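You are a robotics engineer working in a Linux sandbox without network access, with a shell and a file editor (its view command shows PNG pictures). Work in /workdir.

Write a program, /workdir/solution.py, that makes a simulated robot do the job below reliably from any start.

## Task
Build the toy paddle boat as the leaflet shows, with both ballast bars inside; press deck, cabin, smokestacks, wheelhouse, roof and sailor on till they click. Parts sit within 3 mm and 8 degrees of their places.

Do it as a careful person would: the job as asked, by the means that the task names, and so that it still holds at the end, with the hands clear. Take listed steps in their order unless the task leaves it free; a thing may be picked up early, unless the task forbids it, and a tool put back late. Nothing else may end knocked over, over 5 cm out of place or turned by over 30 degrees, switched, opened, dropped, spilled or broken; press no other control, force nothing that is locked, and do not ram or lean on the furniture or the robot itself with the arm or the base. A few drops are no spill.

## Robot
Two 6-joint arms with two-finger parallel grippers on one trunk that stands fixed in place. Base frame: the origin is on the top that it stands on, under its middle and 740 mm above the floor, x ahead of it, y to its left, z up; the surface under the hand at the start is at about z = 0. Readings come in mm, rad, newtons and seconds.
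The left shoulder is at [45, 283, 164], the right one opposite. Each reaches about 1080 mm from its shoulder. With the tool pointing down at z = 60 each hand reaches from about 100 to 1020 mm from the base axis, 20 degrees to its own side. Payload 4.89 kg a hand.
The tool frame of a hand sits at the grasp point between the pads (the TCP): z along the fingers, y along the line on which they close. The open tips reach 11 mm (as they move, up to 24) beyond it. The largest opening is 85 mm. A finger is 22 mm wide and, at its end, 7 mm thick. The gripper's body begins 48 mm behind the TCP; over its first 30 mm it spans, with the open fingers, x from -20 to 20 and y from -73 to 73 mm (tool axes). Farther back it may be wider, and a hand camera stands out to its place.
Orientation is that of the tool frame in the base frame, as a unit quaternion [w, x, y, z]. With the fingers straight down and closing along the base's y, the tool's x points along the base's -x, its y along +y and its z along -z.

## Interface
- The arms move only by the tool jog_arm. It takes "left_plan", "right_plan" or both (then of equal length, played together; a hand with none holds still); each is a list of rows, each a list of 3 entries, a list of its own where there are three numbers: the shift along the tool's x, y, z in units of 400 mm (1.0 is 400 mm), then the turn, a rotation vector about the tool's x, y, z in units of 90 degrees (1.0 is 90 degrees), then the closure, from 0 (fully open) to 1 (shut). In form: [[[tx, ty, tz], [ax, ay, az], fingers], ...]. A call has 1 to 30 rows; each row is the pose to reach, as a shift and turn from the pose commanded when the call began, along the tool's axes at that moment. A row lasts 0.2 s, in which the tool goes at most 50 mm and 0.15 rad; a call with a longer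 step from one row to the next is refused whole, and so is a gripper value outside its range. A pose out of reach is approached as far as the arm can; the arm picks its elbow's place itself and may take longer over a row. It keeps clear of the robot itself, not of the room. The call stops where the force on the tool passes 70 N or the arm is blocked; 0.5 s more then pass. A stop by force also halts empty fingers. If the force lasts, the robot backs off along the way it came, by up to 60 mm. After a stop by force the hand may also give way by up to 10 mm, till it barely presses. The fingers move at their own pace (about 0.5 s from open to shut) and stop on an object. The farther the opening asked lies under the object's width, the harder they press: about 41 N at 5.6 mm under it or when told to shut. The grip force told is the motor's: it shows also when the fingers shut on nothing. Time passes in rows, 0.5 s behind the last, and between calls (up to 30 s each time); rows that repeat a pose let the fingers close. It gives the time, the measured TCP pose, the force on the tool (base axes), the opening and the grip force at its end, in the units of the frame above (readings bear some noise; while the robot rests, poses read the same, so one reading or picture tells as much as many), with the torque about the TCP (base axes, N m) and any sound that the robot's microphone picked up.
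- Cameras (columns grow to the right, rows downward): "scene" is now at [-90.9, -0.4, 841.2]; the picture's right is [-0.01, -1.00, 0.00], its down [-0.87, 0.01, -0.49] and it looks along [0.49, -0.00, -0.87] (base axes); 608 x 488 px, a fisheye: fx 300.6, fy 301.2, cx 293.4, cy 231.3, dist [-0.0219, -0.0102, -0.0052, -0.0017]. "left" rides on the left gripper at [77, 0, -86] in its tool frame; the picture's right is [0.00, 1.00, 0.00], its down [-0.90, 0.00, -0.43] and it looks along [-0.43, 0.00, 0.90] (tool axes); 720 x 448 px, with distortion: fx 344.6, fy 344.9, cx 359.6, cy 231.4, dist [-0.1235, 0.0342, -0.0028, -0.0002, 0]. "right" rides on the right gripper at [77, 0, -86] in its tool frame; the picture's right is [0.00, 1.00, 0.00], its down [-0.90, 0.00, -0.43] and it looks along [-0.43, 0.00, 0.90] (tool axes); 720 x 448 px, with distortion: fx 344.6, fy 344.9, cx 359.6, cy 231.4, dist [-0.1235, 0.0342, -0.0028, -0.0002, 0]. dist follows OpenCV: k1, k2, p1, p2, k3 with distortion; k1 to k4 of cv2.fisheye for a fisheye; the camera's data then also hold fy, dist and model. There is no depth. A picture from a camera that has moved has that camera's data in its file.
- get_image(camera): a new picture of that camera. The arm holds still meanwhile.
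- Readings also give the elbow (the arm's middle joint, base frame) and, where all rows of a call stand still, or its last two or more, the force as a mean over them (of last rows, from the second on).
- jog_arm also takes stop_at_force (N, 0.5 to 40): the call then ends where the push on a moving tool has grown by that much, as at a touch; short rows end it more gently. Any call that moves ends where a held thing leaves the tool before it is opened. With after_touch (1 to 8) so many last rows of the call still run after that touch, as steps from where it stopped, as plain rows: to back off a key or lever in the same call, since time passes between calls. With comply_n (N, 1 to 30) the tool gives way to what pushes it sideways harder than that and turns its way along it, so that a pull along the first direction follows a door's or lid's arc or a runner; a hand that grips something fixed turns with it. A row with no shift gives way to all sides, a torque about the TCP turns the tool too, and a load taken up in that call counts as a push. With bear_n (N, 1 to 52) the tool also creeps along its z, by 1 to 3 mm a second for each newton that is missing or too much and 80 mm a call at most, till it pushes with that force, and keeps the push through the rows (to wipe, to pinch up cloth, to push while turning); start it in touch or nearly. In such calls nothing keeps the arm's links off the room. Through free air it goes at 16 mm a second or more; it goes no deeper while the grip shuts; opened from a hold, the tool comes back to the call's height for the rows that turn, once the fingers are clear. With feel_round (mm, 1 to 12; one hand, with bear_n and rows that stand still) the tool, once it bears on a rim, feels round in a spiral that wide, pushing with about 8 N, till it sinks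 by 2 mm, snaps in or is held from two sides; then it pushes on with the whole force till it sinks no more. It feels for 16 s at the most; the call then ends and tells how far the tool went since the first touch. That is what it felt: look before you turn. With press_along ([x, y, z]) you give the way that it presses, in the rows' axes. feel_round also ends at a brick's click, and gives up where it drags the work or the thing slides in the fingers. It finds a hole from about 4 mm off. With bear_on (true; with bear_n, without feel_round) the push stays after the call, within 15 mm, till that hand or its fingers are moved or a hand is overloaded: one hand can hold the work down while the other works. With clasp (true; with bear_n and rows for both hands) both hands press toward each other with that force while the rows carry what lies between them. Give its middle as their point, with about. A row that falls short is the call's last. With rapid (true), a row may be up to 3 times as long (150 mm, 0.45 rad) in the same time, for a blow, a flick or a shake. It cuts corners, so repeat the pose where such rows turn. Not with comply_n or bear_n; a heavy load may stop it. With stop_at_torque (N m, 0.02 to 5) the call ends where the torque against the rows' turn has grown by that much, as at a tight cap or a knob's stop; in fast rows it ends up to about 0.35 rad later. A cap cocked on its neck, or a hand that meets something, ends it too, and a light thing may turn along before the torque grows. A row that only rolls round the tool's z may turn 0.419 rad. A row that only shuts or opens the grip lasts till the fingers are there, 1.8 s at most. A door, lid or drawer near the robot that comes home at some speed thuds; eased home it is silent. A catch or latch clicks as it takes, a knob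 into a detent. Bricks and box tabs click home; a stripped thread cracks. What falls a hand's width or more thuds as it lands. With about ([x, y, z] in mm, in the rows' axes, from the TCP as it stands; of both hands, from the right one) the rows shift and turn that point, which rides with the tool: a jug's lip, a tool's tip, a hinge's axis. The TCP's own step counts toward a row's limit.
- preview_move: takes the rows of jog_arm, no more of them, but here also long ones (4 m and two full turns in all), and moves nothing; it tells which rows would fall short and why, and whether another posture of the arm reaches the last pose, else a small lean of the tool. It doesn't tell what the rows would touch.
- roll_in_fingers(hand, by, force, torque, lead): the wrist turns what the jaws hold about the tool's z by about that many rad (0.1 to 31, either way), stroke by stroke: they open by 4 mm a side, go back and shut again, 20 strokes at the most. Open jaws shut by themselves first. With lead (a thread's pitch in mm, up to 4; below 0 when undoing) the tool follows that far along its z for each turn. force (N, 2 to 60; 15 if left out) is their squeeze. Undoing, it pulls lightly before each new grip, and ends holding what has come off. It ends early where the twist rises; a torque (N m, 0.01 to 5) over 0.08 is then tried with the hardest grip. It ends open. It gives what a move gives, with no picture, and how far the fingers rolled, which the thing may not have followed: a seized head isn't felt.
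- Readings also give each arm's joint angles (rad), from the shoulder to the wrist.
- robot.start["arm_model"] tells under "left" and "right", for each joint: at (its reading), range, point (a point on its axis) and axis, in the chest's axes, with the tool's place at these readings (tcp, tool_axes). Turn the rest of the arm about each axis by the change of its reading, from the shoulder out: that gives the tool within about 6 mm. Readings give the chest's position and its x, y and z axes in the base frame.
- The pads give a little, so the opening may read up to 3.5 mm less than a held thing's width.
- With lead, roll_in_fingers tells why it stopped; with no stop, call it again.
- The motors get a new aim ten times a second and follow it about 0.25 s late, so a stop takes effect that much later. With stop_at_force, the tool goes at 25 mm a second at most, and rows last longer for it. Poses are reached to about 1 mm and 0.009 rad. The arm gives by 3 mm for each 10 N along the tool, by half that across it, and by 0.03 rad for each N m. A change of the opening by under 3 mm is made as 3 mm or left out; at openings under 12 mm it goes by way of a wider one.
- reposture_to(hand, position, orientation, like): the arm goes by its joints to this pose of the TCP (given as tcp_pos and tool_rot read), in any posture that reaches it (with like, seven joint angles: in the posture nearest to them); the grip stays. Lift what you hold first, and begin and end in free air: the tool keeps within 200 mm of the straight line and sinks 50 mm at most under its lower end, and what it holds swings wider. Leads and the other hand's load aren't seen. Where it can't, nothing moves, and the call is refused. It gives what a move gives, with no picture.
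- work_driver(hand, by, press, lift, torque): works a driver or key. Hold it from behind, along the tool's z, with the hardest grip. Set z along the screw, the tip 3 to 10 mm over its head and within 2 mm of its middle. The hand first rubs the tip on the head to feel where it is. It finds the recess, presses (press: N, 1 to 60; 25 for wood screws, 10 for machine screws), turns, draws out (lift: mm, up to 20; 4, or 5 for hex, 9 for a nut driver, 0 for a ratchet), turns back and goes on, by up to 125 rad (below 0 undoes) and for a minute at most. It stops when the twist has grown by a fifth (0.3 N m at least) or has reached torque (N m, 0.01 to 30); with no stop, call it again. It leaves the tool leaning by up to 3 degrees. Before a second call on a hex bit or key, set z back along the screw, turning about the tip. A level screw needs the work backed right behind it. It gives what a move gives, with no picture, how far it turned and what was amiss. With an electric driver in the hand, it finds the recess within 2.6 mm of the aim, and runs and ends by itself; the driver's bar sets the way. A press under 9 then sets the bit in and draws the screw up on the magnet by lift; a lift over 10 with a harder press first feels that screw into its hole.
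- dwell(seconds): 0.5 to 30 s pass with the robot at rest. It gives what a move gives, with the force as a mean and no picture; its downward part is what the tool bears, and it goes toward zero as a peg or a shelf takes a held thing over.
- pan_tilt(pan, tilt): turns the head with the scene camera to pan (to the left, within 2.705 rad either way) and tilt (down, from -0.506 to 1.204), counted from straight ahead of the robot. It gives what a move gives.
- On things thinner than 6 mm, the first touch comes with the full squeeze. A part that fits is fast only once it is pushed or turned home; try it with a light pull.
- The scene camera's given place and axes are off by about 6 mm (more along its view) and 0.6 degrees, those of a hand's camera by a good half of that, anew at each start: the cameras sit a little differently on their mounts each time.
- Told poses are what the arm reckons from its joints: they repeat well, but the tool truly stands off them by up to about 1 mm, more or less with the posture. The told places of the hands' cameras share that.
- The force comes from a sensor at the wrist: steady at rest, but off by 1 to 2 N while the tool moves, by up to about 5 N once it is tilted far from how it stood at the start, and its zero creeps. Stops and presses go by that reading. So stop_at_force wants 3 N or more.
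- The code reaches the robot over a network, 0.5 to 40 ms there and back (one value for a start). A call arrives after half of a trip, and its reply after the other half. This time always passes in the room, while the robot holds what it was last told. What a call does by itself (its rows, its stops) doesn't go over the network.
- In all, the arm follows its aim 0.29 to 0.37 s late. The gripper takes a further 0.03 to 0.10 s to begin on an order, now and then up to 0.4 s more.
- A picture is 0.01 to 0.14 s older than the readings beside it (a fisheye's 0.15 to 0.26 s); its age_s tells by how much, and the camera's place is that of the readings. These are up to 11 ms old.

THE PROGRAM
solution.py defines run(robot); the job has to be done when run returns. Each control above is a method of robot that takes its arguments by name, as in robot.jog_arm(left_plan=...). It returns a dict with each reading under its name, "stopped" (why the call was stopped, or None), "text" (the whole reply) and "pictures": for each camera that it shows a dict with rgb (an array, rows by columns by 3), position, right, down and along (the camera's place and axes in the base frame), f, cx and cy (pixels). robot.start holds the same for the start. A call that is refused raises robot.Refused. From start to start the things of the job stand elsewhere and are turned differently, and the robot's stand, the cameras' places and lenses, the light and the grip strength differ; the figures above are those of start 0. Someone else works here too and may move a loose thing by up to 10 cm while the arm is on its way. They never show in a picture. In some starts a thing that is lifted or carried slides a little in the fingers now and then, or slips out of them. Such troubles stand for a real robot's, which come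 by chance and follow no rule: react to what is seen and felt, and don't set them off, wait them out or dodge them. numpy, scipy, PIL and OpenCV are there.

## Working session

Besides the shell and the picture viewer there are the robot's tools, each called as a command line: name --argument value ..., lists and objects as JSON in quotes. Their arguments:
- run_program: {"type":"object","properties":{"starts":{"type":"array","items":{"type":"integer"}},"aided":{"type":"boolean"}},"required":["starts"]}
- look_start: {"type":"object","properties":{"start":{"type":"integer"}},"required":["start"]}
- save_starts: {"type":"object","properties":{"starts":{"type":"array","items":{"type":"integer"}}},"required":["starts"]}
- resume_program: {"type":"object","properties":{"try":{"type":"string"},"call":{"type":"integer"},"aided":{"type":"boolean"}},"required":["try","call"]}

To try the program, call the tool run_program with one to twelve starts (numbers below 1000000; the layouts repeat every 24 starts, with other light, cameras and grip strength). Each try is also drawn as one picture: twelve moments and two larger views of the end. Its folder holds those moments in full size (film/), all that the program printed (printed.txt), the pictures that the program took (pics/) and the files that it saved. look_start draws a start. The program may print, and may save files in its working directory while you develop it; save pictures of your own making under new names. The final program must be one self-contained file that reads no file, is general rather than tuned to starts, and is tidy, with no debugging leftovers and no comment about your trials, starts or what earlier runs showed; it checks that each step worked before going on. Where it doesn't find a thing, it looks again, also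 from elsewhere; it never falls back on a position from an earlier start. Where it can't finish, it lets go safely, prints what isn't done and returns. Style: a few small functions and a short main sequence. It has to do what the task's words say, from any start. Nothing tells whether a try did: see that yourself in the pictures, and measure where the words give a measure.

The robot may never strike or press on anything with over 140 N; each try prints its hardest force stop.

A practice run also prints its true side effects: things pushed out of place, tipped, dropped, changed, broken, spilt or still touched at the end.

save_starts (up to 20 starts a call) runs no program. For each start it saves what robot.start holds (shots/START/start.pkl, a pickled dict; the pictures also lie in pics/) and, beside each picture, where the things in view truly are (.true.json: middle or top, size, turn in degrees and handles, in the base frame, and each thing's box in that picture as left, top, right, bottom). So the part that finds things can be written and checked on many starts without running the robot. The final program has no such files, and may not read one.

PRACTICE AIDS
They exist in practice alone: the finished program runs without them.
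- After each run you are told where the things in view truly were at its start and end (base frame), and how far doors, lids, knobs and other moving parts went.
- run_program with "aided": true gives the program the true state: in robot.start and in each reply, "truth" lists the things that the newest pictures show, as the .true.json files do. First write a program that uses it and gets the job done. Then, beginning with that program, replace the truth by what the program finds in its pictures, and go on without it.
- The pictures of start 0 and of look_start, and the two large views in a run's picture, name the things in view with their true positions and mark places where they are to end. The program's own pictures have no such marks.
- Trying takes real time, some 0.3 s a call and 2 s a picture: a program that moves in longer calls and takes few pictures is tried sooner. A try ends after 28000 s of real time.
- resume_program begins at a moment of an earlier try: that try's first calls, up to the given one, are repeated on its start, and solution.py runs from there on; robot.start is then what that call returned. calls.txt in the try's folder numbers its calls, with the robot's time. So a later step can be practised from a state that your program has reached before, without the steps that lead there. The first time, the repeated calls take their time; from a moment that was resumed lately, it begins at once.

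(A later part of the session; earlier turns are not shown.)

run_program --starts '[14,17,20,23,13,15]' --aided true

```text
start 14: the program ran to its end; ended at 1183 s after 574 calls; force stops 0; side effects: none; picture: runs/019_start14/film.png
truly, at the start (base frame, mm): steel ballast bar middle [683.0, -269.0, 16.0], turned -17.0 degrees; steel ballast bar middle [591.0, -245.0, 16.0], turned -148.0 degrees; paddle wheel middle [660.0, -380.0, 28.0], turned 90.0 degrees; toy life ring middle [658.0, -155.0, 14.0], turned 137.0 degrees; boat mast middle [685.0, -65.0, 42.0], turned 90.0 degrees; boat deck middle [515.0, -329.0, 22.0], turned 90.0 degrees; boat cabin middle [550.0, 258.0, 23.0], turned -48.0 degrees; boat smokestack middle [748.0, -104.0, 15.0], turned 59.0 degrees; boat smokestack middle [725.0, 104.0, 17.0], turned 120.0 degrees; boat wheelhouse middle [710.0, -208.0, 25.0], turned -77.0 degrees; wheelhouse roof middle [696.0, 278.0, 5.0], turned -76.0 degrees; toy sailor middle [629.0, 18.0, 18.0], turned 123.0 degrees; paddle boat leaflet middle [286.0, -118.0, 133.0], turned 84.0 degrees; paddle boat hull middle [560.0, -89.0, 25.0], turned 90.0 degrees; paddle boat work board middle [600.0, -110.0, 13.0], turned 90.0 degrees
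truly, at the end (base frame, mm): paddle wheel middle [561.0, -190.0, 33.0], turned 90.0 degrees; toy life ring middle [559.0, -38.0, 50.0], turned 149.0 degrees; boat mast middle [560.0, -8.0, 78.0], turned 114.0 degrees; boat deck middle [560.0, -67.0, 49.0], turned 90.0 degrees; boat cabin middle [560.0, -94.0, 63.0], turned 90.0 degrees; boat smokestack middle [549.0, -116.0, 93.0], turned -138.0 degrees; boat smokestack middle [572.0, -116.0, 93.0], turned 16.0 degrees; boat wheelhouse middle [560.0, -75.0, 89.0], turned -90.0 degrees; wheelhouse roof middle [560.0, -75.0, 103.0], turned -90.0 degrees; toy sailor middle [561.0, -145.0, 64.0], turned 114.0 degrees
Setback: the cabin has been moved.

start 17: the program ran to its end; ended at 1396 s after 685 calls; force stops 0; side effects: none; picture: runs/019_start17/film.png
truly, at the start (base frame, mm): steel ballast bar middle [657.0, -293.0, 16.0], turned -35.0 degrees; steel ballast bar middle [638.0, -86.0, 16.0], turned -13.0 degrees; paddle wheel middle [660.0, -380.0, 28.0], turned 90.0 degrees; toy life ring middle [635.0, -199.0, 14.0], turned -10.0 degrees; boat mast middle [685.0, -65.0, 42.0], turned 90.0 degrees; boat deck middle [515.0, -329.0, 22.0], turned 90.0 degrees; boat cabin middle [616.0, 233.0, 26.0], turned -164.0 degrees; boat smokestack middle [659.0, 50.0, 17.0], turned -91.0 degrees; boat smokestack middle [574.0, 140.0, 17.0], turned -178.0 degrees; boat wheelhouse middle [595.0, 90.0, 25.0], turned 90.0 degrees; wheelhouse roof middle [533.0, 248.0, 10.0], turned -66.0 degrees; toy sailor middle [708.0, -128.0, 17.0], turned -151.0 degrees; paddle boat hull middle [560.0, -89.0, 25.0], turned 90.0 degrees; paddle boat leaflet middle [283.0, -90.0, 133.0], turned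 85.0 degrees; paddle boat work board middle [600.0, -110.0, 13.0], turned 90.0 degrees
truly, at the end (base frame, mm): paddle wheel middle [560.0, -189.0, 33.0], turned 90.0 degrees; toy life ring middle [562.0, -37.0, 50.0], turned 8.0 degrees; boat mast middle [561.0, -7.0, 78.0], turned 93.0 degrees; boat deck middle [561.0, -66.0, 49.0], turned 89.0 degrees; boat cabin middle [560.0, -93.0, 63.0], turned 89.0 degrees; boat smokestack middle [572.0, -115.0, 93.0], turned -39.0 degrees; boat smokestack middle [549.0, -115.0, 93.0], turned -124.0 degrees; boat wheelhouse middle [561.0, -74.0, 89.0], turned 89.0 degrees; wheelhouse roof middle [561.0, -74.0, 103.0], turned -90.0 degrees; toy sailor middle [560.0, -144.0, 64.0], turned -146.0 degrees
Setback: the fingers did not get the smokestack.
Setback: the fingers did not get the life ring.
Setback: the fingers did not get the life ring.

start 20: the program ran to its end; ended at 1664 s after 774 calls; force stops 0; side effects: pb roof on the floor; picture: runs/019_start20/film.png
truly, at the start (base frame, mm): steel ballast bar middle [249.0, -102.0, 16.0], turned 24.0 degrees; steel ballast bar middle [382.0, -10.0, 16.0], turned 56.0 degrees; paddle wheel middle [198.0, -241.0, 28.0], turned 45.0 degrees; toy life ring middle [373.0, -100.0, 14.0], turned 111.0 degrees; boat mast middle [438.0, -35.0, 42.0], turned 45.0 degrees; boat deck middle [99.0, -156.0, 22.0], turned 45.0 degrees; boat cabin middle [459.0, 263.0, 27.0], turned 24.0 degrees; boat smokestack middle [508.0, 54.0, 17.0], turned -11.0 degrees; boat smokestack middle [644.0, 70.0, 13.0], turned -39.0 degrees; boat wheelhouse middle [488.0, -94.0, 20.0], turned -38.0 degrees; wheelhouse roof middle [629.0, 198.0, 12.0], turned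 157.0 degrees; toy sailor middle [446.0, 17.0, 18.0], turned -4.0 degrees; paddle boat hull middle [333.0, 37.0, 25.0], turned 45.0 degrees; paddle boat leaflet middle [192.0, 244.0, 133.0], turned 44.0 degrees; paddle boat work board middle [346.0, -7.0, 13.0], turned 45.0 degrees
truly, at the end (base frame, mm): steel ballast bar middle [314.0, 11.0, 23.0], turned 48.0 degrees; steel ballast bar middle [354.0, 56.0, 23.0], turned 48.0 degrees; paddle wheel middle [264.0, -41.0, 36.0], turned 49.0 degrees; toy life ring middle [373.0, -100.0, 14.0], turned 111.0 degrees; boat mast middle [438.0, -35.0, 42.0], turned 45.0 degrees; boat deck middle [346.0, 50.0, 52.0], turned 48.0 degrees; boat cabin middle [328.0, 30.0, 66.0], turned 48.0 degrees; boat smokestack middle [303.0, 23.0, 96.0], turned 99.0 degrees; boat smokestack middle [320.0, 8.0, 97.0], turned -51.0 degrees; boat wheelhouse middle [339.0, 46.0, 92.0], turned -132.0 degrees; wheelhouse roof middle [1120.0, -469.0, -735.0], turned -88.0 degrees; toy sailor middle [446.0, 19.0, 18.0], turned 78.0 degrees
Setback: the ballast bar slipped out of the fingers.
Setback: the smokestack has been moved.
Setback: the roof does not go into its place.
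Setback: the roof does not go into its place.
Setback: the roof slipped out of the fingers.
Setback: the roof does not go into its place.
Setback: the roof does not go into its place.
Setback: the roof slipped out of the fingers.
Setback: the roof is not to be found.
Setback: the roof is not to be found.
Setback: the roof is not to be found.
Setback: the roof is not to be found.
Setback: the roof is not to be found.
Setback: the roof is not to be found.
Setback: the roof is not to be found.
Setback: the roof is not to be found.
Setback: the roof is not to be found.
Setback: the roof is not to be found.
Not done: the roof is not in its place.
Not done: the life ring is not in its place.
Not done: the sailor is not in its place.
Not done: the mast is not in its place.

start 23: the program ran to its end; ended at 1100 s after 540 calls; force stops 0; side effects: none; picture: runs/019_start23/film.png
truly, at the start (base frame, mm): steel ballast bar middle [613.0, -301.0, 16.0], turned 14.0 degrees; steel ballast bar middle [637.0, -219.0, 16.0], turned -132.0 degrees; paddle wheel middle [660.0, -380.0, 28.0], turned 90.0 degrees; toy life ring middle [642.0, -75.0, 14.0], turned -137.0 degrees; boat mast middle [685.0, -65.0, 42.0], turned 90.0 degrees; boat deck middle [515.0, -329.0, 22.0], turned 90.0 degrees; boat cabin middle [475.0, 225.0, 25.0], turned -11.0 degrees; boat smokestack middle [727.0, 93.0, 17.0], turned 169.0 degrees; boat smokestack middle [613.0, 247.0, 8.0], turned -167.0 degrees; boat wheelhouse middle [669.0, 63.0, 25.0], turned -112.0 degrees; wheelhouse roof middle [734.0, 173.0, 14.0], turned -89.0 degrees; toy sailor middle [707.0, 15.0, 18.0], turned -66.0 degrees; paddle boat hull middle [560.0, -89.0, 25.0], turned 90.0 degrees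; paddle boat work board middle [600.0, -110.0, 13.0], turned 90.0 degrees; paddle boat leaflet middle [296.0, -50.0, 133.0], turned 91.0 degrees
truly, at the end (base frame, mm): paddle wheel middle [561.0, -189.0, 33.0], turned 91.0 degrees; toy life ring middle [560.0, -37.0, 50.0], turned -78.0 degrees; boat mast middle [561.0, -7.0, 78.0], turned 87.0 degrees; boat deck middle [561.0, -66.0, 49.0], turned 90.0 degrees; boat cabin middle [561.0, -93.0, 63.0], turned 90.0 degrees; boat smokestack middle [572.0, -115.0, 93.0], turned -70.0 degrees; boat smokestack middle [549.0, -115.0, 93.0], turned 166.0 degrees; boat wheelhouse middle [561.0, -74.0, 89.0], turned -180.0 degrees; wheelhouse roof middle [561.0, -74.0, 103.0], turned -180.0 degrees; toy sailor middle [561.0, -144.0, 64.0], turned -78.0 degrees
Setback: no hand can take the life ring.

start 13: the program ran to its end; ended at 1052 s after 522 calls; force stops 0; side effects: none; picture: runs/019_start13/film.png
truly, at the start (base frame, mm): steel ballast bar middle [255.0, -169.0, 16.0], turned -150.0 degrees; steel ballast bar middle [397.0, 1.0, 16.0], turned 71.0 degrees; paddle wheel middle [198.0, -241.0, 28.0], turned 45.0 degrees; toy life ring middle [313.0, -139.0, 14.0], turned 60.0 degrees; boat mast middle [438.0, -35.0, 42.0], turned 45.0 degrees; boat deck middle [132.0, -102.0, 22.0], turned 45.0 degrees; boat cabin middle [508.0, 235.0, 27.0], turned 31.0 degrees; boat smokestack middle [444.0, 41.0, 17.0], turned -58.0 degrees; boat smokestack middle [475.0, 287.0, 17.0], turned 7.0 degrees; boat wheelhouse middle [566.0, 44.0, 25.0], turned -90.0 degrees; wheelhouse roof middle [588.0, 214.0, 14.0], turned -100.0 degrees; toy sailor middle [481.0, 81.0, 18.0], turned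 -93.0 degrees; paddle boat leaflet middle [206.0, 259.0, 133.0], turned 44.0 degrees; paddle boat hull middle [333.0, 36.0, 25.0], turned 45.0 degrees
truly, at the end (base frame, mm): steel ballast bar middle [316.0, 20.0, 20.0], turned -134.0 degrees; steel ballast bar middle [359.0, 62.0, 20.0], turned 46.0 degrees; paddle wheel middle [266.0, -31.0, 33.0], turned 46.0 degrees; boat mast middle [394.0, 98.0, 78.0], turned 54.0 degrees; boat deck middle [352.0, 56.0, 49.0], turned 46.0 degrees; boat cabin middle [333.0, 37.0, 63.0], turned 46.0 degrees; boat smokestack middle [326.0, 13.0, 93.0], turned 131.0 degrees; boat smokestack middle [310.0, 29.0, 93.0], turned 161.0 degrees; boat wheelhouse middle [347.0, 50.0, 89.0], turned -134.0 degrees; wheelhouse roof middle [347.0, 50.0, 103.0], turned -44.0 degrees; toy sailor middle [298.0, 0.0, 64.0], turned -142.0 degrees

start 15: the program ran to its end; ended at 1115 s after 533 calls; force stops 0; side effects: none; picture: runs/019_start15/film.png
truly, at the start (base frame, mm): steel ballast bar middle [579.0, -301.0, 16.0], turned -79.0 degrees; steel ballast bar middle [685.0, -210.0, 16.0], turned 90.0 degrees; paddle wheel middle [660.0, -380.0, 28.0], turned 90.0 degrees; toy life ring middle [595.0, -230.0, 14.0], turned 172.0 degrees; boat mast middle [685.0, -65.0, 42.0], turned 90.0 degrees; boat deck middle [515.0, -329.0, 22.0], turned 90.0 degrees; boat cabin middle [511.0, 224.0, 27.0], turned -47.0 degrees; boat smokestack middle [560.0, 55.0, 17.0], turned -148.0 degrees; boat smokestack middle [642.0, 213.0, 17.0], turned 130.0 degrees; boat wheelhouse middle [691.0, 16.0, 25.0], turned 68.0 degrees; wheelhouse roof middle [711.0, 155.0, 14.0], turned -49.0 degrees; toy sailor middle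 [736.0, -50.0, 18.0], turned -39.0 degrees; paddle boat hull middle [560.0, -89.0, 25.0], turned 90.0 degrees; paddle boat work board middle [600.0, -110.0, 13.0], turned 90.0 degrees; paddle boat leaflet middle [287.0, -138.0, 133.0], turned 84.0 degrees
truly, at the end (base frame, mm): paddle wheel middle [561.0, -189.0, 33.0], turned 90.0 degrees; toy life ring middle [560.0, -37.0, 50.0], turned 142.0 degrees; boat mast middle [561.0, -8.0, 78.0], turned 101.0 degrees; boat deck middle [561.0, -66.0, 49.0], turned 90.0 degrees; boat cabin middle [561.0, -93.0, 63.0], turned 90.0 degrees; boat smokestack middle [572.0, -115.0, 93.0], turned 26.0 degrees; boat smokestack middle [549.0, -115.0, 93.0], turned -146.0 degrees; boat wheelhouse middle [561.0, -74.0, 89.0], turned 0.0 degrees; wheelhouse roof middle [561.0, -74.0, 103.0], turned -90.0 degrees; toy sailor middle [561.0, -144.0, 64.0], turned -79.0 degrees
```

```bash
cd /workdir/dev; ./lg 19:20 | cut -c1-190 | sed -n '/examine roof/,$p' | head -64
```

```text
#401 P86 P87 examine roof 0.67 ERR [ 0.1 0.9 -0.6] yaw 1.8 seat None
#401 plan roof 9.6 9.6
#404 P88 hover roof [0.86 0.97 0.96] [-0.22 -0.27 0.06] ERR [-0.1 0.6 -0.6] yaw 1.8
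#407 closed [ 0.05 -0.03 -0. ] 40.0
#412 P89 grip roof [ 0.69 0.49 0.18 -0.03 0.48 -0.01 -0.03] [0.99 0.15 0.71] ERR [-0.5 -0.7 1.7] yaw 0.7
#412  boat [ 0.25 -0.06 0.07 -0.02 0.05 0.04] [0.8 0.97 0.18] ERR [0.5 0.5 0.1] yaw 0.5
#415 P90 grip roof [ 0.7 0.34 0. 0.01 -0.03 0.01 0.11] [0.03 0.17 0.03] ERR [-1. -0.5 1.5] yaw 0.8
#415  boat [ 0.07 0.08 0.05 -0.01 0.01 0.01] [0.81 0.98 0.16] ERR [0.5 0.6 0.2] yaw 0.5
#418 down [-0.46 -0.29 6.77] True
#419 felt [-3.66 1.51 6.27] False
#419 SETBACK the roof does not go into its place
#422 P91 grip roof [ 0.72 0.38 -0.1 -0.08 0.38 -0.09 -0.04] [0.2 0.15 0.16] ERR [-1. 0. 0.7] yaw 0.3
#425 P92 grip roof [ 0.54 0.34 -0.08 -0.09 0.02 -0.1 -0.11] [0.14 0.03 0.11] ERR [-1.2 0.1 0.6] yaw 0.3
#428 down [ 0.07 -0.68 1.53] True
#435 P93 P94 examine roof 0.67 ERR [-0.4 0.3 -0.3] yaw 0.7 seat None
#442 P95 P96 find boat 0.48386485099828347
#442  boat [-0.31 2.81 -4.3 4.62 0.32 0.22] [0.49 0.93 0.29] ERR [-1.2 1.2 -2.8] yaw 0.6
#450 P97 P98 examine roof 0.82 ERR [-0.2 0. -0.3] yaw 0.8 seat None
#450 plan roof 8.9 8.9
#453 P99 hover roof [0.88 0.96 0.96] [-0.32 -0.13 -0.15] ERR [-0.5 -0.1 -0.4] yaw 0.7
#456 closed [-0.62 -0.43 -0.6 ] 40.0
#461 P100 grip roof [ 0.96 0.17 -0.02 0.06 0.17 -0.02 0.05] [-0.08 0.13 -0.07] ERR [ 0.3 0.7 -0.4] yaw -0.1
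#461  boat [-0.03 0.75 -0.36 -0.03 0.01 0.11] [0.49 0.94 0.16] ERR [-1.7 1.7 -3.1] yaw 0.7
#464 P101 grip roof [0.82 0.26 0.11 0.16 0.26 0.1 0.15] [0.24 0.44 0.17] ERR [-0.9 0.5 -0.6] yaw -0.1
#464  boat [ 0.01 1.21 0.09 0.02 -0.01 0.56] [0.29 0.92 0.16] ERR [-2.5 2.4 -3. ] yaw 1.2
#471 P102 P103 find boat 0.46797748016565655
#471  boat [ 0.38 2.67 -2.73 4.27 -0.15 0.28] [0.56 0.94 0.28] ERR [-0.9 1.7 -2.6] yaw 0.6
#474 P104 grip roof [0.83 0. 0.02 0.06 0.01 0.01 0.06] [-0.34 -0.06 -0.22] ERR [-0.4 0.2 0.1] yaw 0.7
#477 P105 grip roof [0.86 0.24 0.12 0.17 0.24 0.12 0.17] [0.02 0.1 0. ] ERR [-0.2 0.5 -0.6] yaw 0.7
#480 down [0.21 0.55 8.32] True
#481 felt [-8.09 -0.15 5.12] False
#481 SETBACK the roof does not go into its place
 #483 [1101s] jog_arm r13 t=987 [420.4 197.5 96.9] F=[-1.4 -0.2 -1.3] w=31.3 g=0.0 stopped in row 13 (right hand): the held thing left the tool
#483 SETBACK the roof slipped out of the fingers
#490 P106 P107 search roof 0.73 ERR [0.1 0.8 0.5] yaw -0.6
#497 P108 P109 examine roof 0.66 ERR [-0.1 0.4 -0.3] yaw 0.2 seat None
#503 P110 P111 find boat 0.4696739838218284
#503  boat [-0.03 3.12 -2.4 4.58 -0.12 0.1 ] [0.64 0.92 0.29] ERR [-1.1 1.9 -2.9] yaw 0.4
#510 P112 P113 search roof 0.77 ERR [-0. 0.4 0.1] yaw 0.1
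#517 P114 P115 examine roof 0.7 ERR [-0. 0.5 -0.3] yaw 0.1 seat None
#517 plan roof 10.1 10.1
#520 P116 hover roof [0.61 1. 0.96] [ 0.16 -0.03 -0.1 ] ERR [ 0.1 0.5 -0.4] yaw 0.1
#523 closed [ 0.5 -0.24 -0.19] 40.0
#527 P117 grip roof [ 0.96 0.2 -0.02 0.07 0.2 -0.02 0.07] [-0.1 0.15 -0.08] ERR [-0.2 0.1 -0. ] yaw 0.1
#527  boat [-0.15 1.34 -0.27 -0.13 0.11 0.88] [0.22 0.93 0.16] ERR [-2. 2.5 -3.1] yaw 1.3
#533 P118 P119 find boat 0.41682646117316735
#533  boat [ 0.43 2.65 -2.72 4.29 -0.01 0.26] [0.55 0.92 0.26] ERR [ 0. 2. -2.6] yaw 0.6
#537 P120 grip roof [ 0.95 0. -0. 0.08 0. -0. 0.08] [-0.21 0.09 -0.13] ERR [ 0.1 0.3 -0.4] yaw -0.3
#541 P121 grip roof [0.95 0.16 0.1 0.11 0.16 0.1 0.12] [0.11 0. 0.06] ERR [ 0. 0.2 -0.4] yaw -0.3
#544 down [0.53 0.63 8.6 ] True
#545 felt [-5.57 8.33 4.8 ] False
#545 SETBACK the roof does not go into its place
#549 P122 grip roof [ 0.8 -0.11 -0.03 0.02 -0.03 -0.04 0.02] [-0.3 0.25 -0.21] ERR [ 0. 1. -0.4] yaw 0.0
#553 P123 grip roof [ 0.63 0. -0.11 -0.04 0. -0.11 -0.04] [ 0.05 -0.29 0.04] ERR [-0.7 0. -0.4] yaw -0.2
#556 down [-0.12 -0.12 0.22] True
#563 P124 P125 examine roof 0.83 ERR [-0.6 0.9 -0.3] yaw 1.0 seat None
#570 P126 P127 find boat 0.4828937869027849
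#570  boat [ 0.38 2.22 -4.43 4.12 -0.51 -0.34] [0.51 0.93 0.3 ] ERR [-0.5 1.3 -2.6] yaw 0.3
#578 P128 P129 examine roof 0.69 ERR [-0.5 0.8 -0.3] yaw 0.6 seat None
#578 plan roof 10.7 10.7
#582 P130 hover roof [0.79 1. 0.96] [-0.13 -0.13 -0.07] ERR [-0.6 0.7 -0.4] yaw 0.8
#585 closed [0.2 0.19 0.2 ] 40.0
#589 P131 grip roof [ 0.69 0.53 0.23 -0. 0.53 0.23 -0. ] [0.92 0.44 0.69] ERR [-0.4 -0.1 0.9] yaw -0.3
#589  boat [-0.44 0.81 -0.44 0. 0.16 0.27] [0.51 0.93 0.16] ERR [-1.3 1.5 -3. ] yaw 0.5
```

```bash
cd /workdir; ls; ls dev; wc -l dev/*.py
```

```text
dev
pics
runs
shots
solution.py
start0
v
__pycache__
arm.py
ba.py
base.py
build.py
cell.py
devsolution.py
ed.py
exp.py
finder.py
fit0.pkl
fit0.py
geo.py
head.txt
job.py
lg
look.py
mosaic.py
motion.py
ortho.py
parts.py
parts_param.py
plan.py
reach.py
show.py
spy.py
t_bar.py
t_barsize.py
t_cal.py
t_cal2.py
t_close.py
t_col.py
t_dbg.py
t_find.py
t_g.py
t_grip.py
t_hull.py
t_l.py
t_leaf.py
t_plan.py
t_plan2.py
t_plan3.py
t_pole.py
t_pole2.py
t_scene.py
t_slide.py
t_survey.py
vision.py
   127 dev/arm.py
    40 dev/ba.py
    31 dev/base.py
    14 dev/build.py
   232 dev/cell.py
    11 dev/devsolution.py
     2 dev/ed.py
    37 dev/exp.py
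   115 dev/finder.py
    98 dev/fit0.py
   178 dev/geo.py
   255 dev/job.py
    27 dev/look.py
    13 dev/mosaic.py
   220 dev/motion.py
    22 dev/ortho.py
   125 dev/parts.py
    40 dev/parts_param.py
   139 dev/plan.py
    37 dev/reach.py
    12 dev/show.py
    35 dev/spy.py
    20 dev/t_bar.py
    17 dev/t_barsize.py
    10 dev/t_cal.py
    26 dev/t_cal2.py
    36 dev/t_close.py
    18 dev/t_col.py
    14 dev/t_dbg.py
    24 dev/t_find.py
     6 dev/t_g.py
    28 dev/t_grip.py
    11 dev/t_hull.py
     6 dev/t_l.py
    13 dev/t_leaf.py
    40 dev/t_plan.py
    28 dev/t_plan2.py
    19 dev/t_plan3.py
    14 dev/t_pole.py
    15 dev/t_pole2.py
    27 dev/t_scene.py
    17 dev/t_slide.py
    15 dev/t_survey.py
   200 dev/vision.py
  2414 total
```

```bash
cd /workdir; cat dev/job.py
```

```text
from plan import *

# ---------------------------------------------------------------- the steps

FOUND, CERTAIN = 0.33, 0.55


def examine(cell, part, again=2):
    """Measure a part's pose in two close pictures, and again if it is off their middle; tells whether it is there."""
    size, spot, top = part.shape.radius, part.centre(), apply(part.pose, part.shape.corners)[:, 2].max()
    views = cell.look_twice(np.r_[spot[:2], top - 2], min(size, 60), 160 + size, 28)
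    aboard = bool(norm(part.centre() - cell.hull.centre()) < 130)
    if aboard:
        cell.track_boat(views)
    rating = 0
    if seat_of(cell, part, slack=3) is not None:
        part.pose = cell.hull.pose @ part.seats[seat_of(cell, part, slack=3)]
        rating = find(part, views, [], cell.scenery(), [])
    if rating < CERTAIN or seat_of(cell, part) is None:
        areas = [cell.ground(part.centre() + grid(40 + 2 * size, 40 + 2 * size, 2))] + cell.shelves() * aboard
        rating = find(part, views, areas, cell.scenery(), part.rests if part.fallen else part.rests[:1], hops=14)
    if rating > FOUND and not cell.over_hull(part):
        settle(part, views, cell.board, cell.scenery())
    log("examine", part.name, round(rating, 2), cell.robot.check(part), "seat", rating and seat_of(cell, part))
    if again and rating > FOUND and norm(part.centre() - spot) > 20:
        return examine(cell, part, again - 1)
    return rating > FOUND


def search(cell, part, spot):
    """Look for a part round a spot; tells whether something like it is there."""
    part.pose = None
    views = cell.look_twice(cell.ground(spot), 110, 340, 20)
    areas = [cell.ground(spot + grid(260, 260, 2.5)), *cell.shelves()]
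    rating = find(part, views, areas, cell.scenery(), part.rests, hops=10)
    log("search", part.name, round(rating, 2), cell.robot.check(part))
    return rating > 0.2


def locate(cell, part):
    """Find a part where it was, near there, or anywhere."""
    if part.pose is not None:
        spot = part.centre()
        if not part.fallen and examine(cell, part):
            return
        part.fallen = True
        if search(cell, part, spot) and examine(cell, part):
            return
    part.pose = None
    cell.survey()
    if part.pose is None or not examine(cell, part):
        part.pose, part.fallen = None, True
        raise Setback(f"the {part.name} is not to be found")


def seat_of(cell, part, slack=1):
    """The number of the seat that a part is in, if any."""
    for k in cell.free_seats(part):
        errors = inv(cell.hull.pose @ part.seats[k]) @ part.pose @ part.likenesses
        if norm(apply(errors[0], part.shape.centre) - part.shape.centre) < 2.4 * slack and \
                ((errors[:, 2, 2] > np.cos(np.radians(7))) & (errors[:, 0, 0] > np.cos(np.radians(11)))).any():
            return k


def pick(cell, part, arm, width, tool):
    cell.use(arm)
    grip, arm.opening = inv(tool) @ part.pose, min(FULL_OPENING, width + PICK_SPREAD)
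    arm.travel(pose(50 * way_in(tool)) @ tool)
    view = arm.picture()
    fit([part], [view], cell.scenery(), (0.3, 0.3, 0.1, 0.002, 0.002, 0.005), (4, 3, 2, 2))
    edges, paint, shown = evidence(part, [view], cell.scenery())
    log("hover", part.name, np.array([edges, paint, shown]), part.centre() - apply(tool @ grip, part.shape.centre), cell.robot.check(part))
    if shown > 0.3 and (edges < 0.25 or paint < 0.3):
        raise Setback(f"the {part.name} has been moved")
    arm.feel(tool, stride=3)
    short = (inv(arm.pose()) @ tool)[:3, 3]
    if norm(short) > 2.5:
        raise Setback(f"the fingers met something on their way to the {part.name}")
    arm.set_fingers(width - 9)
    log("closed", short, arm.read("grip_width"))
    if not -4 < arm.read("grip_width") - width < 2.5:
        arm.set_fingers(max(width, arm.read("grip_width")) + PICK_SPREAD)
        raise Setback(f"the fingers did not get the {part.name}")
    arm.load, arm.grip, arm.width, part.fallen = part, pose(short * (1, 0, 1)) @ grip, width, False
    if arm.feel(shift(z=part.entry + 3) @ arm.pose(), stride=3, force=12):
        arm.release(PICK_SPREAD)
        raise Setback(f"the {part.name} did not come up")


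def check_grip(cell, arm, view):
    """Measure how the load sits in the fingers: as it was taken, or slid toward the finger tips or the ground."""
    part, tool, fits = arm.load, arm.pose(), []
    sight = unit(part.centre() - view.pose[:3, 3])
    across = unit(np.cross(tool[:3, 1], sight))
    ways = [way for way in (tool[:3, 2], -way_in(tool)) if angle(way, sight) > 20]
    for slide in [0 * Z] + [length * way for way in ways for length in (4.2, 6, 8)]:
        part.pose = pose(slide) @ tool @ arm.grip
        frame = pose(part.centre(), np.c_[across, np.cross(sight, across), sight])
        fit([part], [view], cell.scenery(), (0.4, 0.2, 0.03, 0.002, 0.003, 0.002), (5, 4, 3, 2, 2), frame)
        doubt = 0.12 * slide.any() + 0.08 * norm(part.centre() - frame[:3, 3])
        fits.append((evidence(part, [view], cell.scenery())[0] - doubt, part.pose))
    part.pose = max(fits, key=first)[1]
    log("grip", part.name, np.array([f[0] for f in fits]), apply(inv(tool), part.centre()) - apply(arm.grip, part.shape.centre), cell.robot.check(part))
    arm.grip = inv(tool) @ part.pose


def hover(cell, arm, base, targets, watching):
    """Bring the load just over the best of the targets, checking grip and boat on the way; gives that target."""
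    part, targets = arm.load, inv(base.pose) @ targets
    for low in (False, True):
        tool = stance_for(cell, arm, base.pose @ targets)
        target = inv(base.pose) @ tool @ arm.grip
        arm.travel(shift(z=arm.headroom(tool)) @ tool)
        if low and arm.feel(shift(z=part.entry + 7) @ tool, stride=3):
            raise Setback(f"the {part.name} met something on its way down")
        view = arm.picture()
        check_grip(cell, arm, view)
        if watching:
            cell.track_boat([view])
        if watching and cell.adrift:
            cell.find_boat()
            return hover(cell, arm, base, base.pose @ targets, watching=False)
    return base.pose @ target


def place(cell, arm, base, targets):
    """Put the load down at the best of the targets, which are on the hull or the board, and let go."""
    part, clicks, aboard = arm.load, cell.clicks, base is cell.hull
    target = hover(cell, arm, base, targets, watching=aboard)
    tool, limit = target @ inv(arm.grip), min(4.5, part.entry / 2 + 0.7)
    overhung = aboard and part.drop > 0
    arm.move(shift(z=part.entry + 3.5) @ tool, stride=2)
    touched = arm.feel(shift(z=0 if overhung else -9) @ tool, stride=1)
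    log("down", arm.pose()[:3, 3] - tool[:3, 3], touched)
    if not touched and not overhung:
        raise Setback(f"nothing bears the {part.name}")
    if aboard and arm.pose()[2, 3] - tool[2, 3] > limit:
        sank = not overhung and arm.feel_round()
        log("felt", arm.pose()[:3, 3] - tool[:3, 3], sank)
        if not sank and arm.pose()[2, 3] - tool[2, 3] > limit:
            raise Setback(f"the {part.name} does not go into its place")
    part.clicked, part.pose = cell.clicks > clicks, shift(z=-part.drop * aboard) @ target
    carry([part, *cell.boat() * aboard], shift(*(arm.pose() - tool)[:2, 3]))
    arm.release(RELEASE_SPREAD)


def press(cell, part):
    """Press on a part with the shut fingers till it clicks."""
    button, options = apply(cell.hull.pose @ part.seats[seat_of(cell, part)], part.button), []
    targets = np.array([pose(button) @ turn(Z, heading(cell.hull.pose) + yaw) for yaw in range(0, 360, 30)])
    for arm in cell.arms:
        cost, tool = Stances(Space(cell, arm, above=button[2] + 3), [Grasp(DOWN @ shift(z=-tip_depth(0)), 0)], targets, 0).best(0)
        options.append((cost + cell.switching_cost(arm), arm, tool))
    cost, arm, tool = min(options, key=first)
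    if np.isinf(cost):
        raise Setback(f"no hand can press the {part.name}")
    cell.use(arm)
    arm.opening, clicks = 0, cell.clicks
    arm.travel(shift(z=arm.headroom(tool)) @ tool)
    touched = arm.feel(shift(z=7) @ tool, stride=3) or arm.feel(shift(z=-5) @ tool, stride=1)
    log("touch", round(arm.pose()[2, 3] - tool[2, 3], 1))
    if not touched or arm.pose()[2, 3] - tool[2, 3] > 5:
        raise Setback(f"the {part.name} is not where it was to be pressed")
    for force in (12, 18, 25, 32, 39, 46, 52):
        if cell.clicks == clicks:
            arm.play([arm.pose()] * 4, bear_n=force)
    part.clicked, part.presses = cell.clicks > clicks, part.presses + 1
    log("pressed", part.name, part.clicked)
    arm.rise()


def recover(cell):
    """Get the hand clear and empty after a setback."""
    arm = cell.active
    arm.rise()
    if arm.load:
        cell.adrift = True
        places = [place @ arm.load.likenesses for place in resting_places(cell, arm.load)]
        place(cell, arm, cell.board, np.vstack(places))


def persist(cell, step, tries):
    """Repeat a step till it tells that it is done, in other postures after each setback; tells whether it got there."""
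    cell.restlessness = 0
    for _ in range(tries):
        try:
            if cell.restlessness and cell.active:
                recover(cell)
            if step():
                return True
        except Setback as setback:
            print(f"Setback: {setback}.")
            log("SETBACK", setback)
            cell.restlessness += 2
    return False


def prepare(cell):
    """Get the arms out of the way, calibrate the cameras and find everything."""
    for arm in cell.arms:
        if arm.berth is None:
            arm.fold()
    if not any(arm.calibrated for arm in cell.arms):
        cell.orient()
    cell.calibrate_cameras()
    cell.survey()
    return True


def advance(cell, part):
    """Take the next step that a part needs; tells whether it is in its place and fast."""
    if not part.clicked:
        locate(cell, part)
    if cell.adrift:
        cell.find_boat()
        return False
    seat = seat_of(cell, part, slack=3 if part.clicked else 1)
    if seat is None:
        grasp, base, targets = plan_transfer(cell, part)
        pick(cell, part, *grasp)
        place(cell, cell.active, base, targets)
    elif part.button and not part.clicked and part.presses < 3:
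        press(cell, part)
    else:
        part.seat, part.pose = seat, cell.hull.pose @ part.seats[seat]
    return part.seat is not None


def withdraw(cell):
    if cell.active:
        recover(cell)
        cell.active.travel(cell.active.berth)
    return True


def let_go(arm):
    """Lower the load where it is till it touches, and open the fingers."""
    arm.feel(shift(z=-arm.pose()[2, 3]) @ arm.pose(), stride=4)
    arm.release(PICK_SPREAD)
    return True


def run(robot):
    cell = Cell(robot)
    rechecked = [part for part in cell.parts if part.shape in (WHEEL, RING)]
    if persist(cell, lambda: prepare(cell), 4):
        for part in cell.parts + rechecked:
            part.seat = None
            if not persist(cell, lambda: advance(cell, part), 20):
                break
    if not persist(cell, lambda: withdraw(cell), 4) and cell.active.load:
        persist(cell, lambda: let_go(cell.active), 1)
    for part in cell.parts:
        if part.seat is None or part.button and not part.clicked:
            print(f"Not done: the {part.name} {'is not in its place' if part.seat is None else 'did not click'}.")
```

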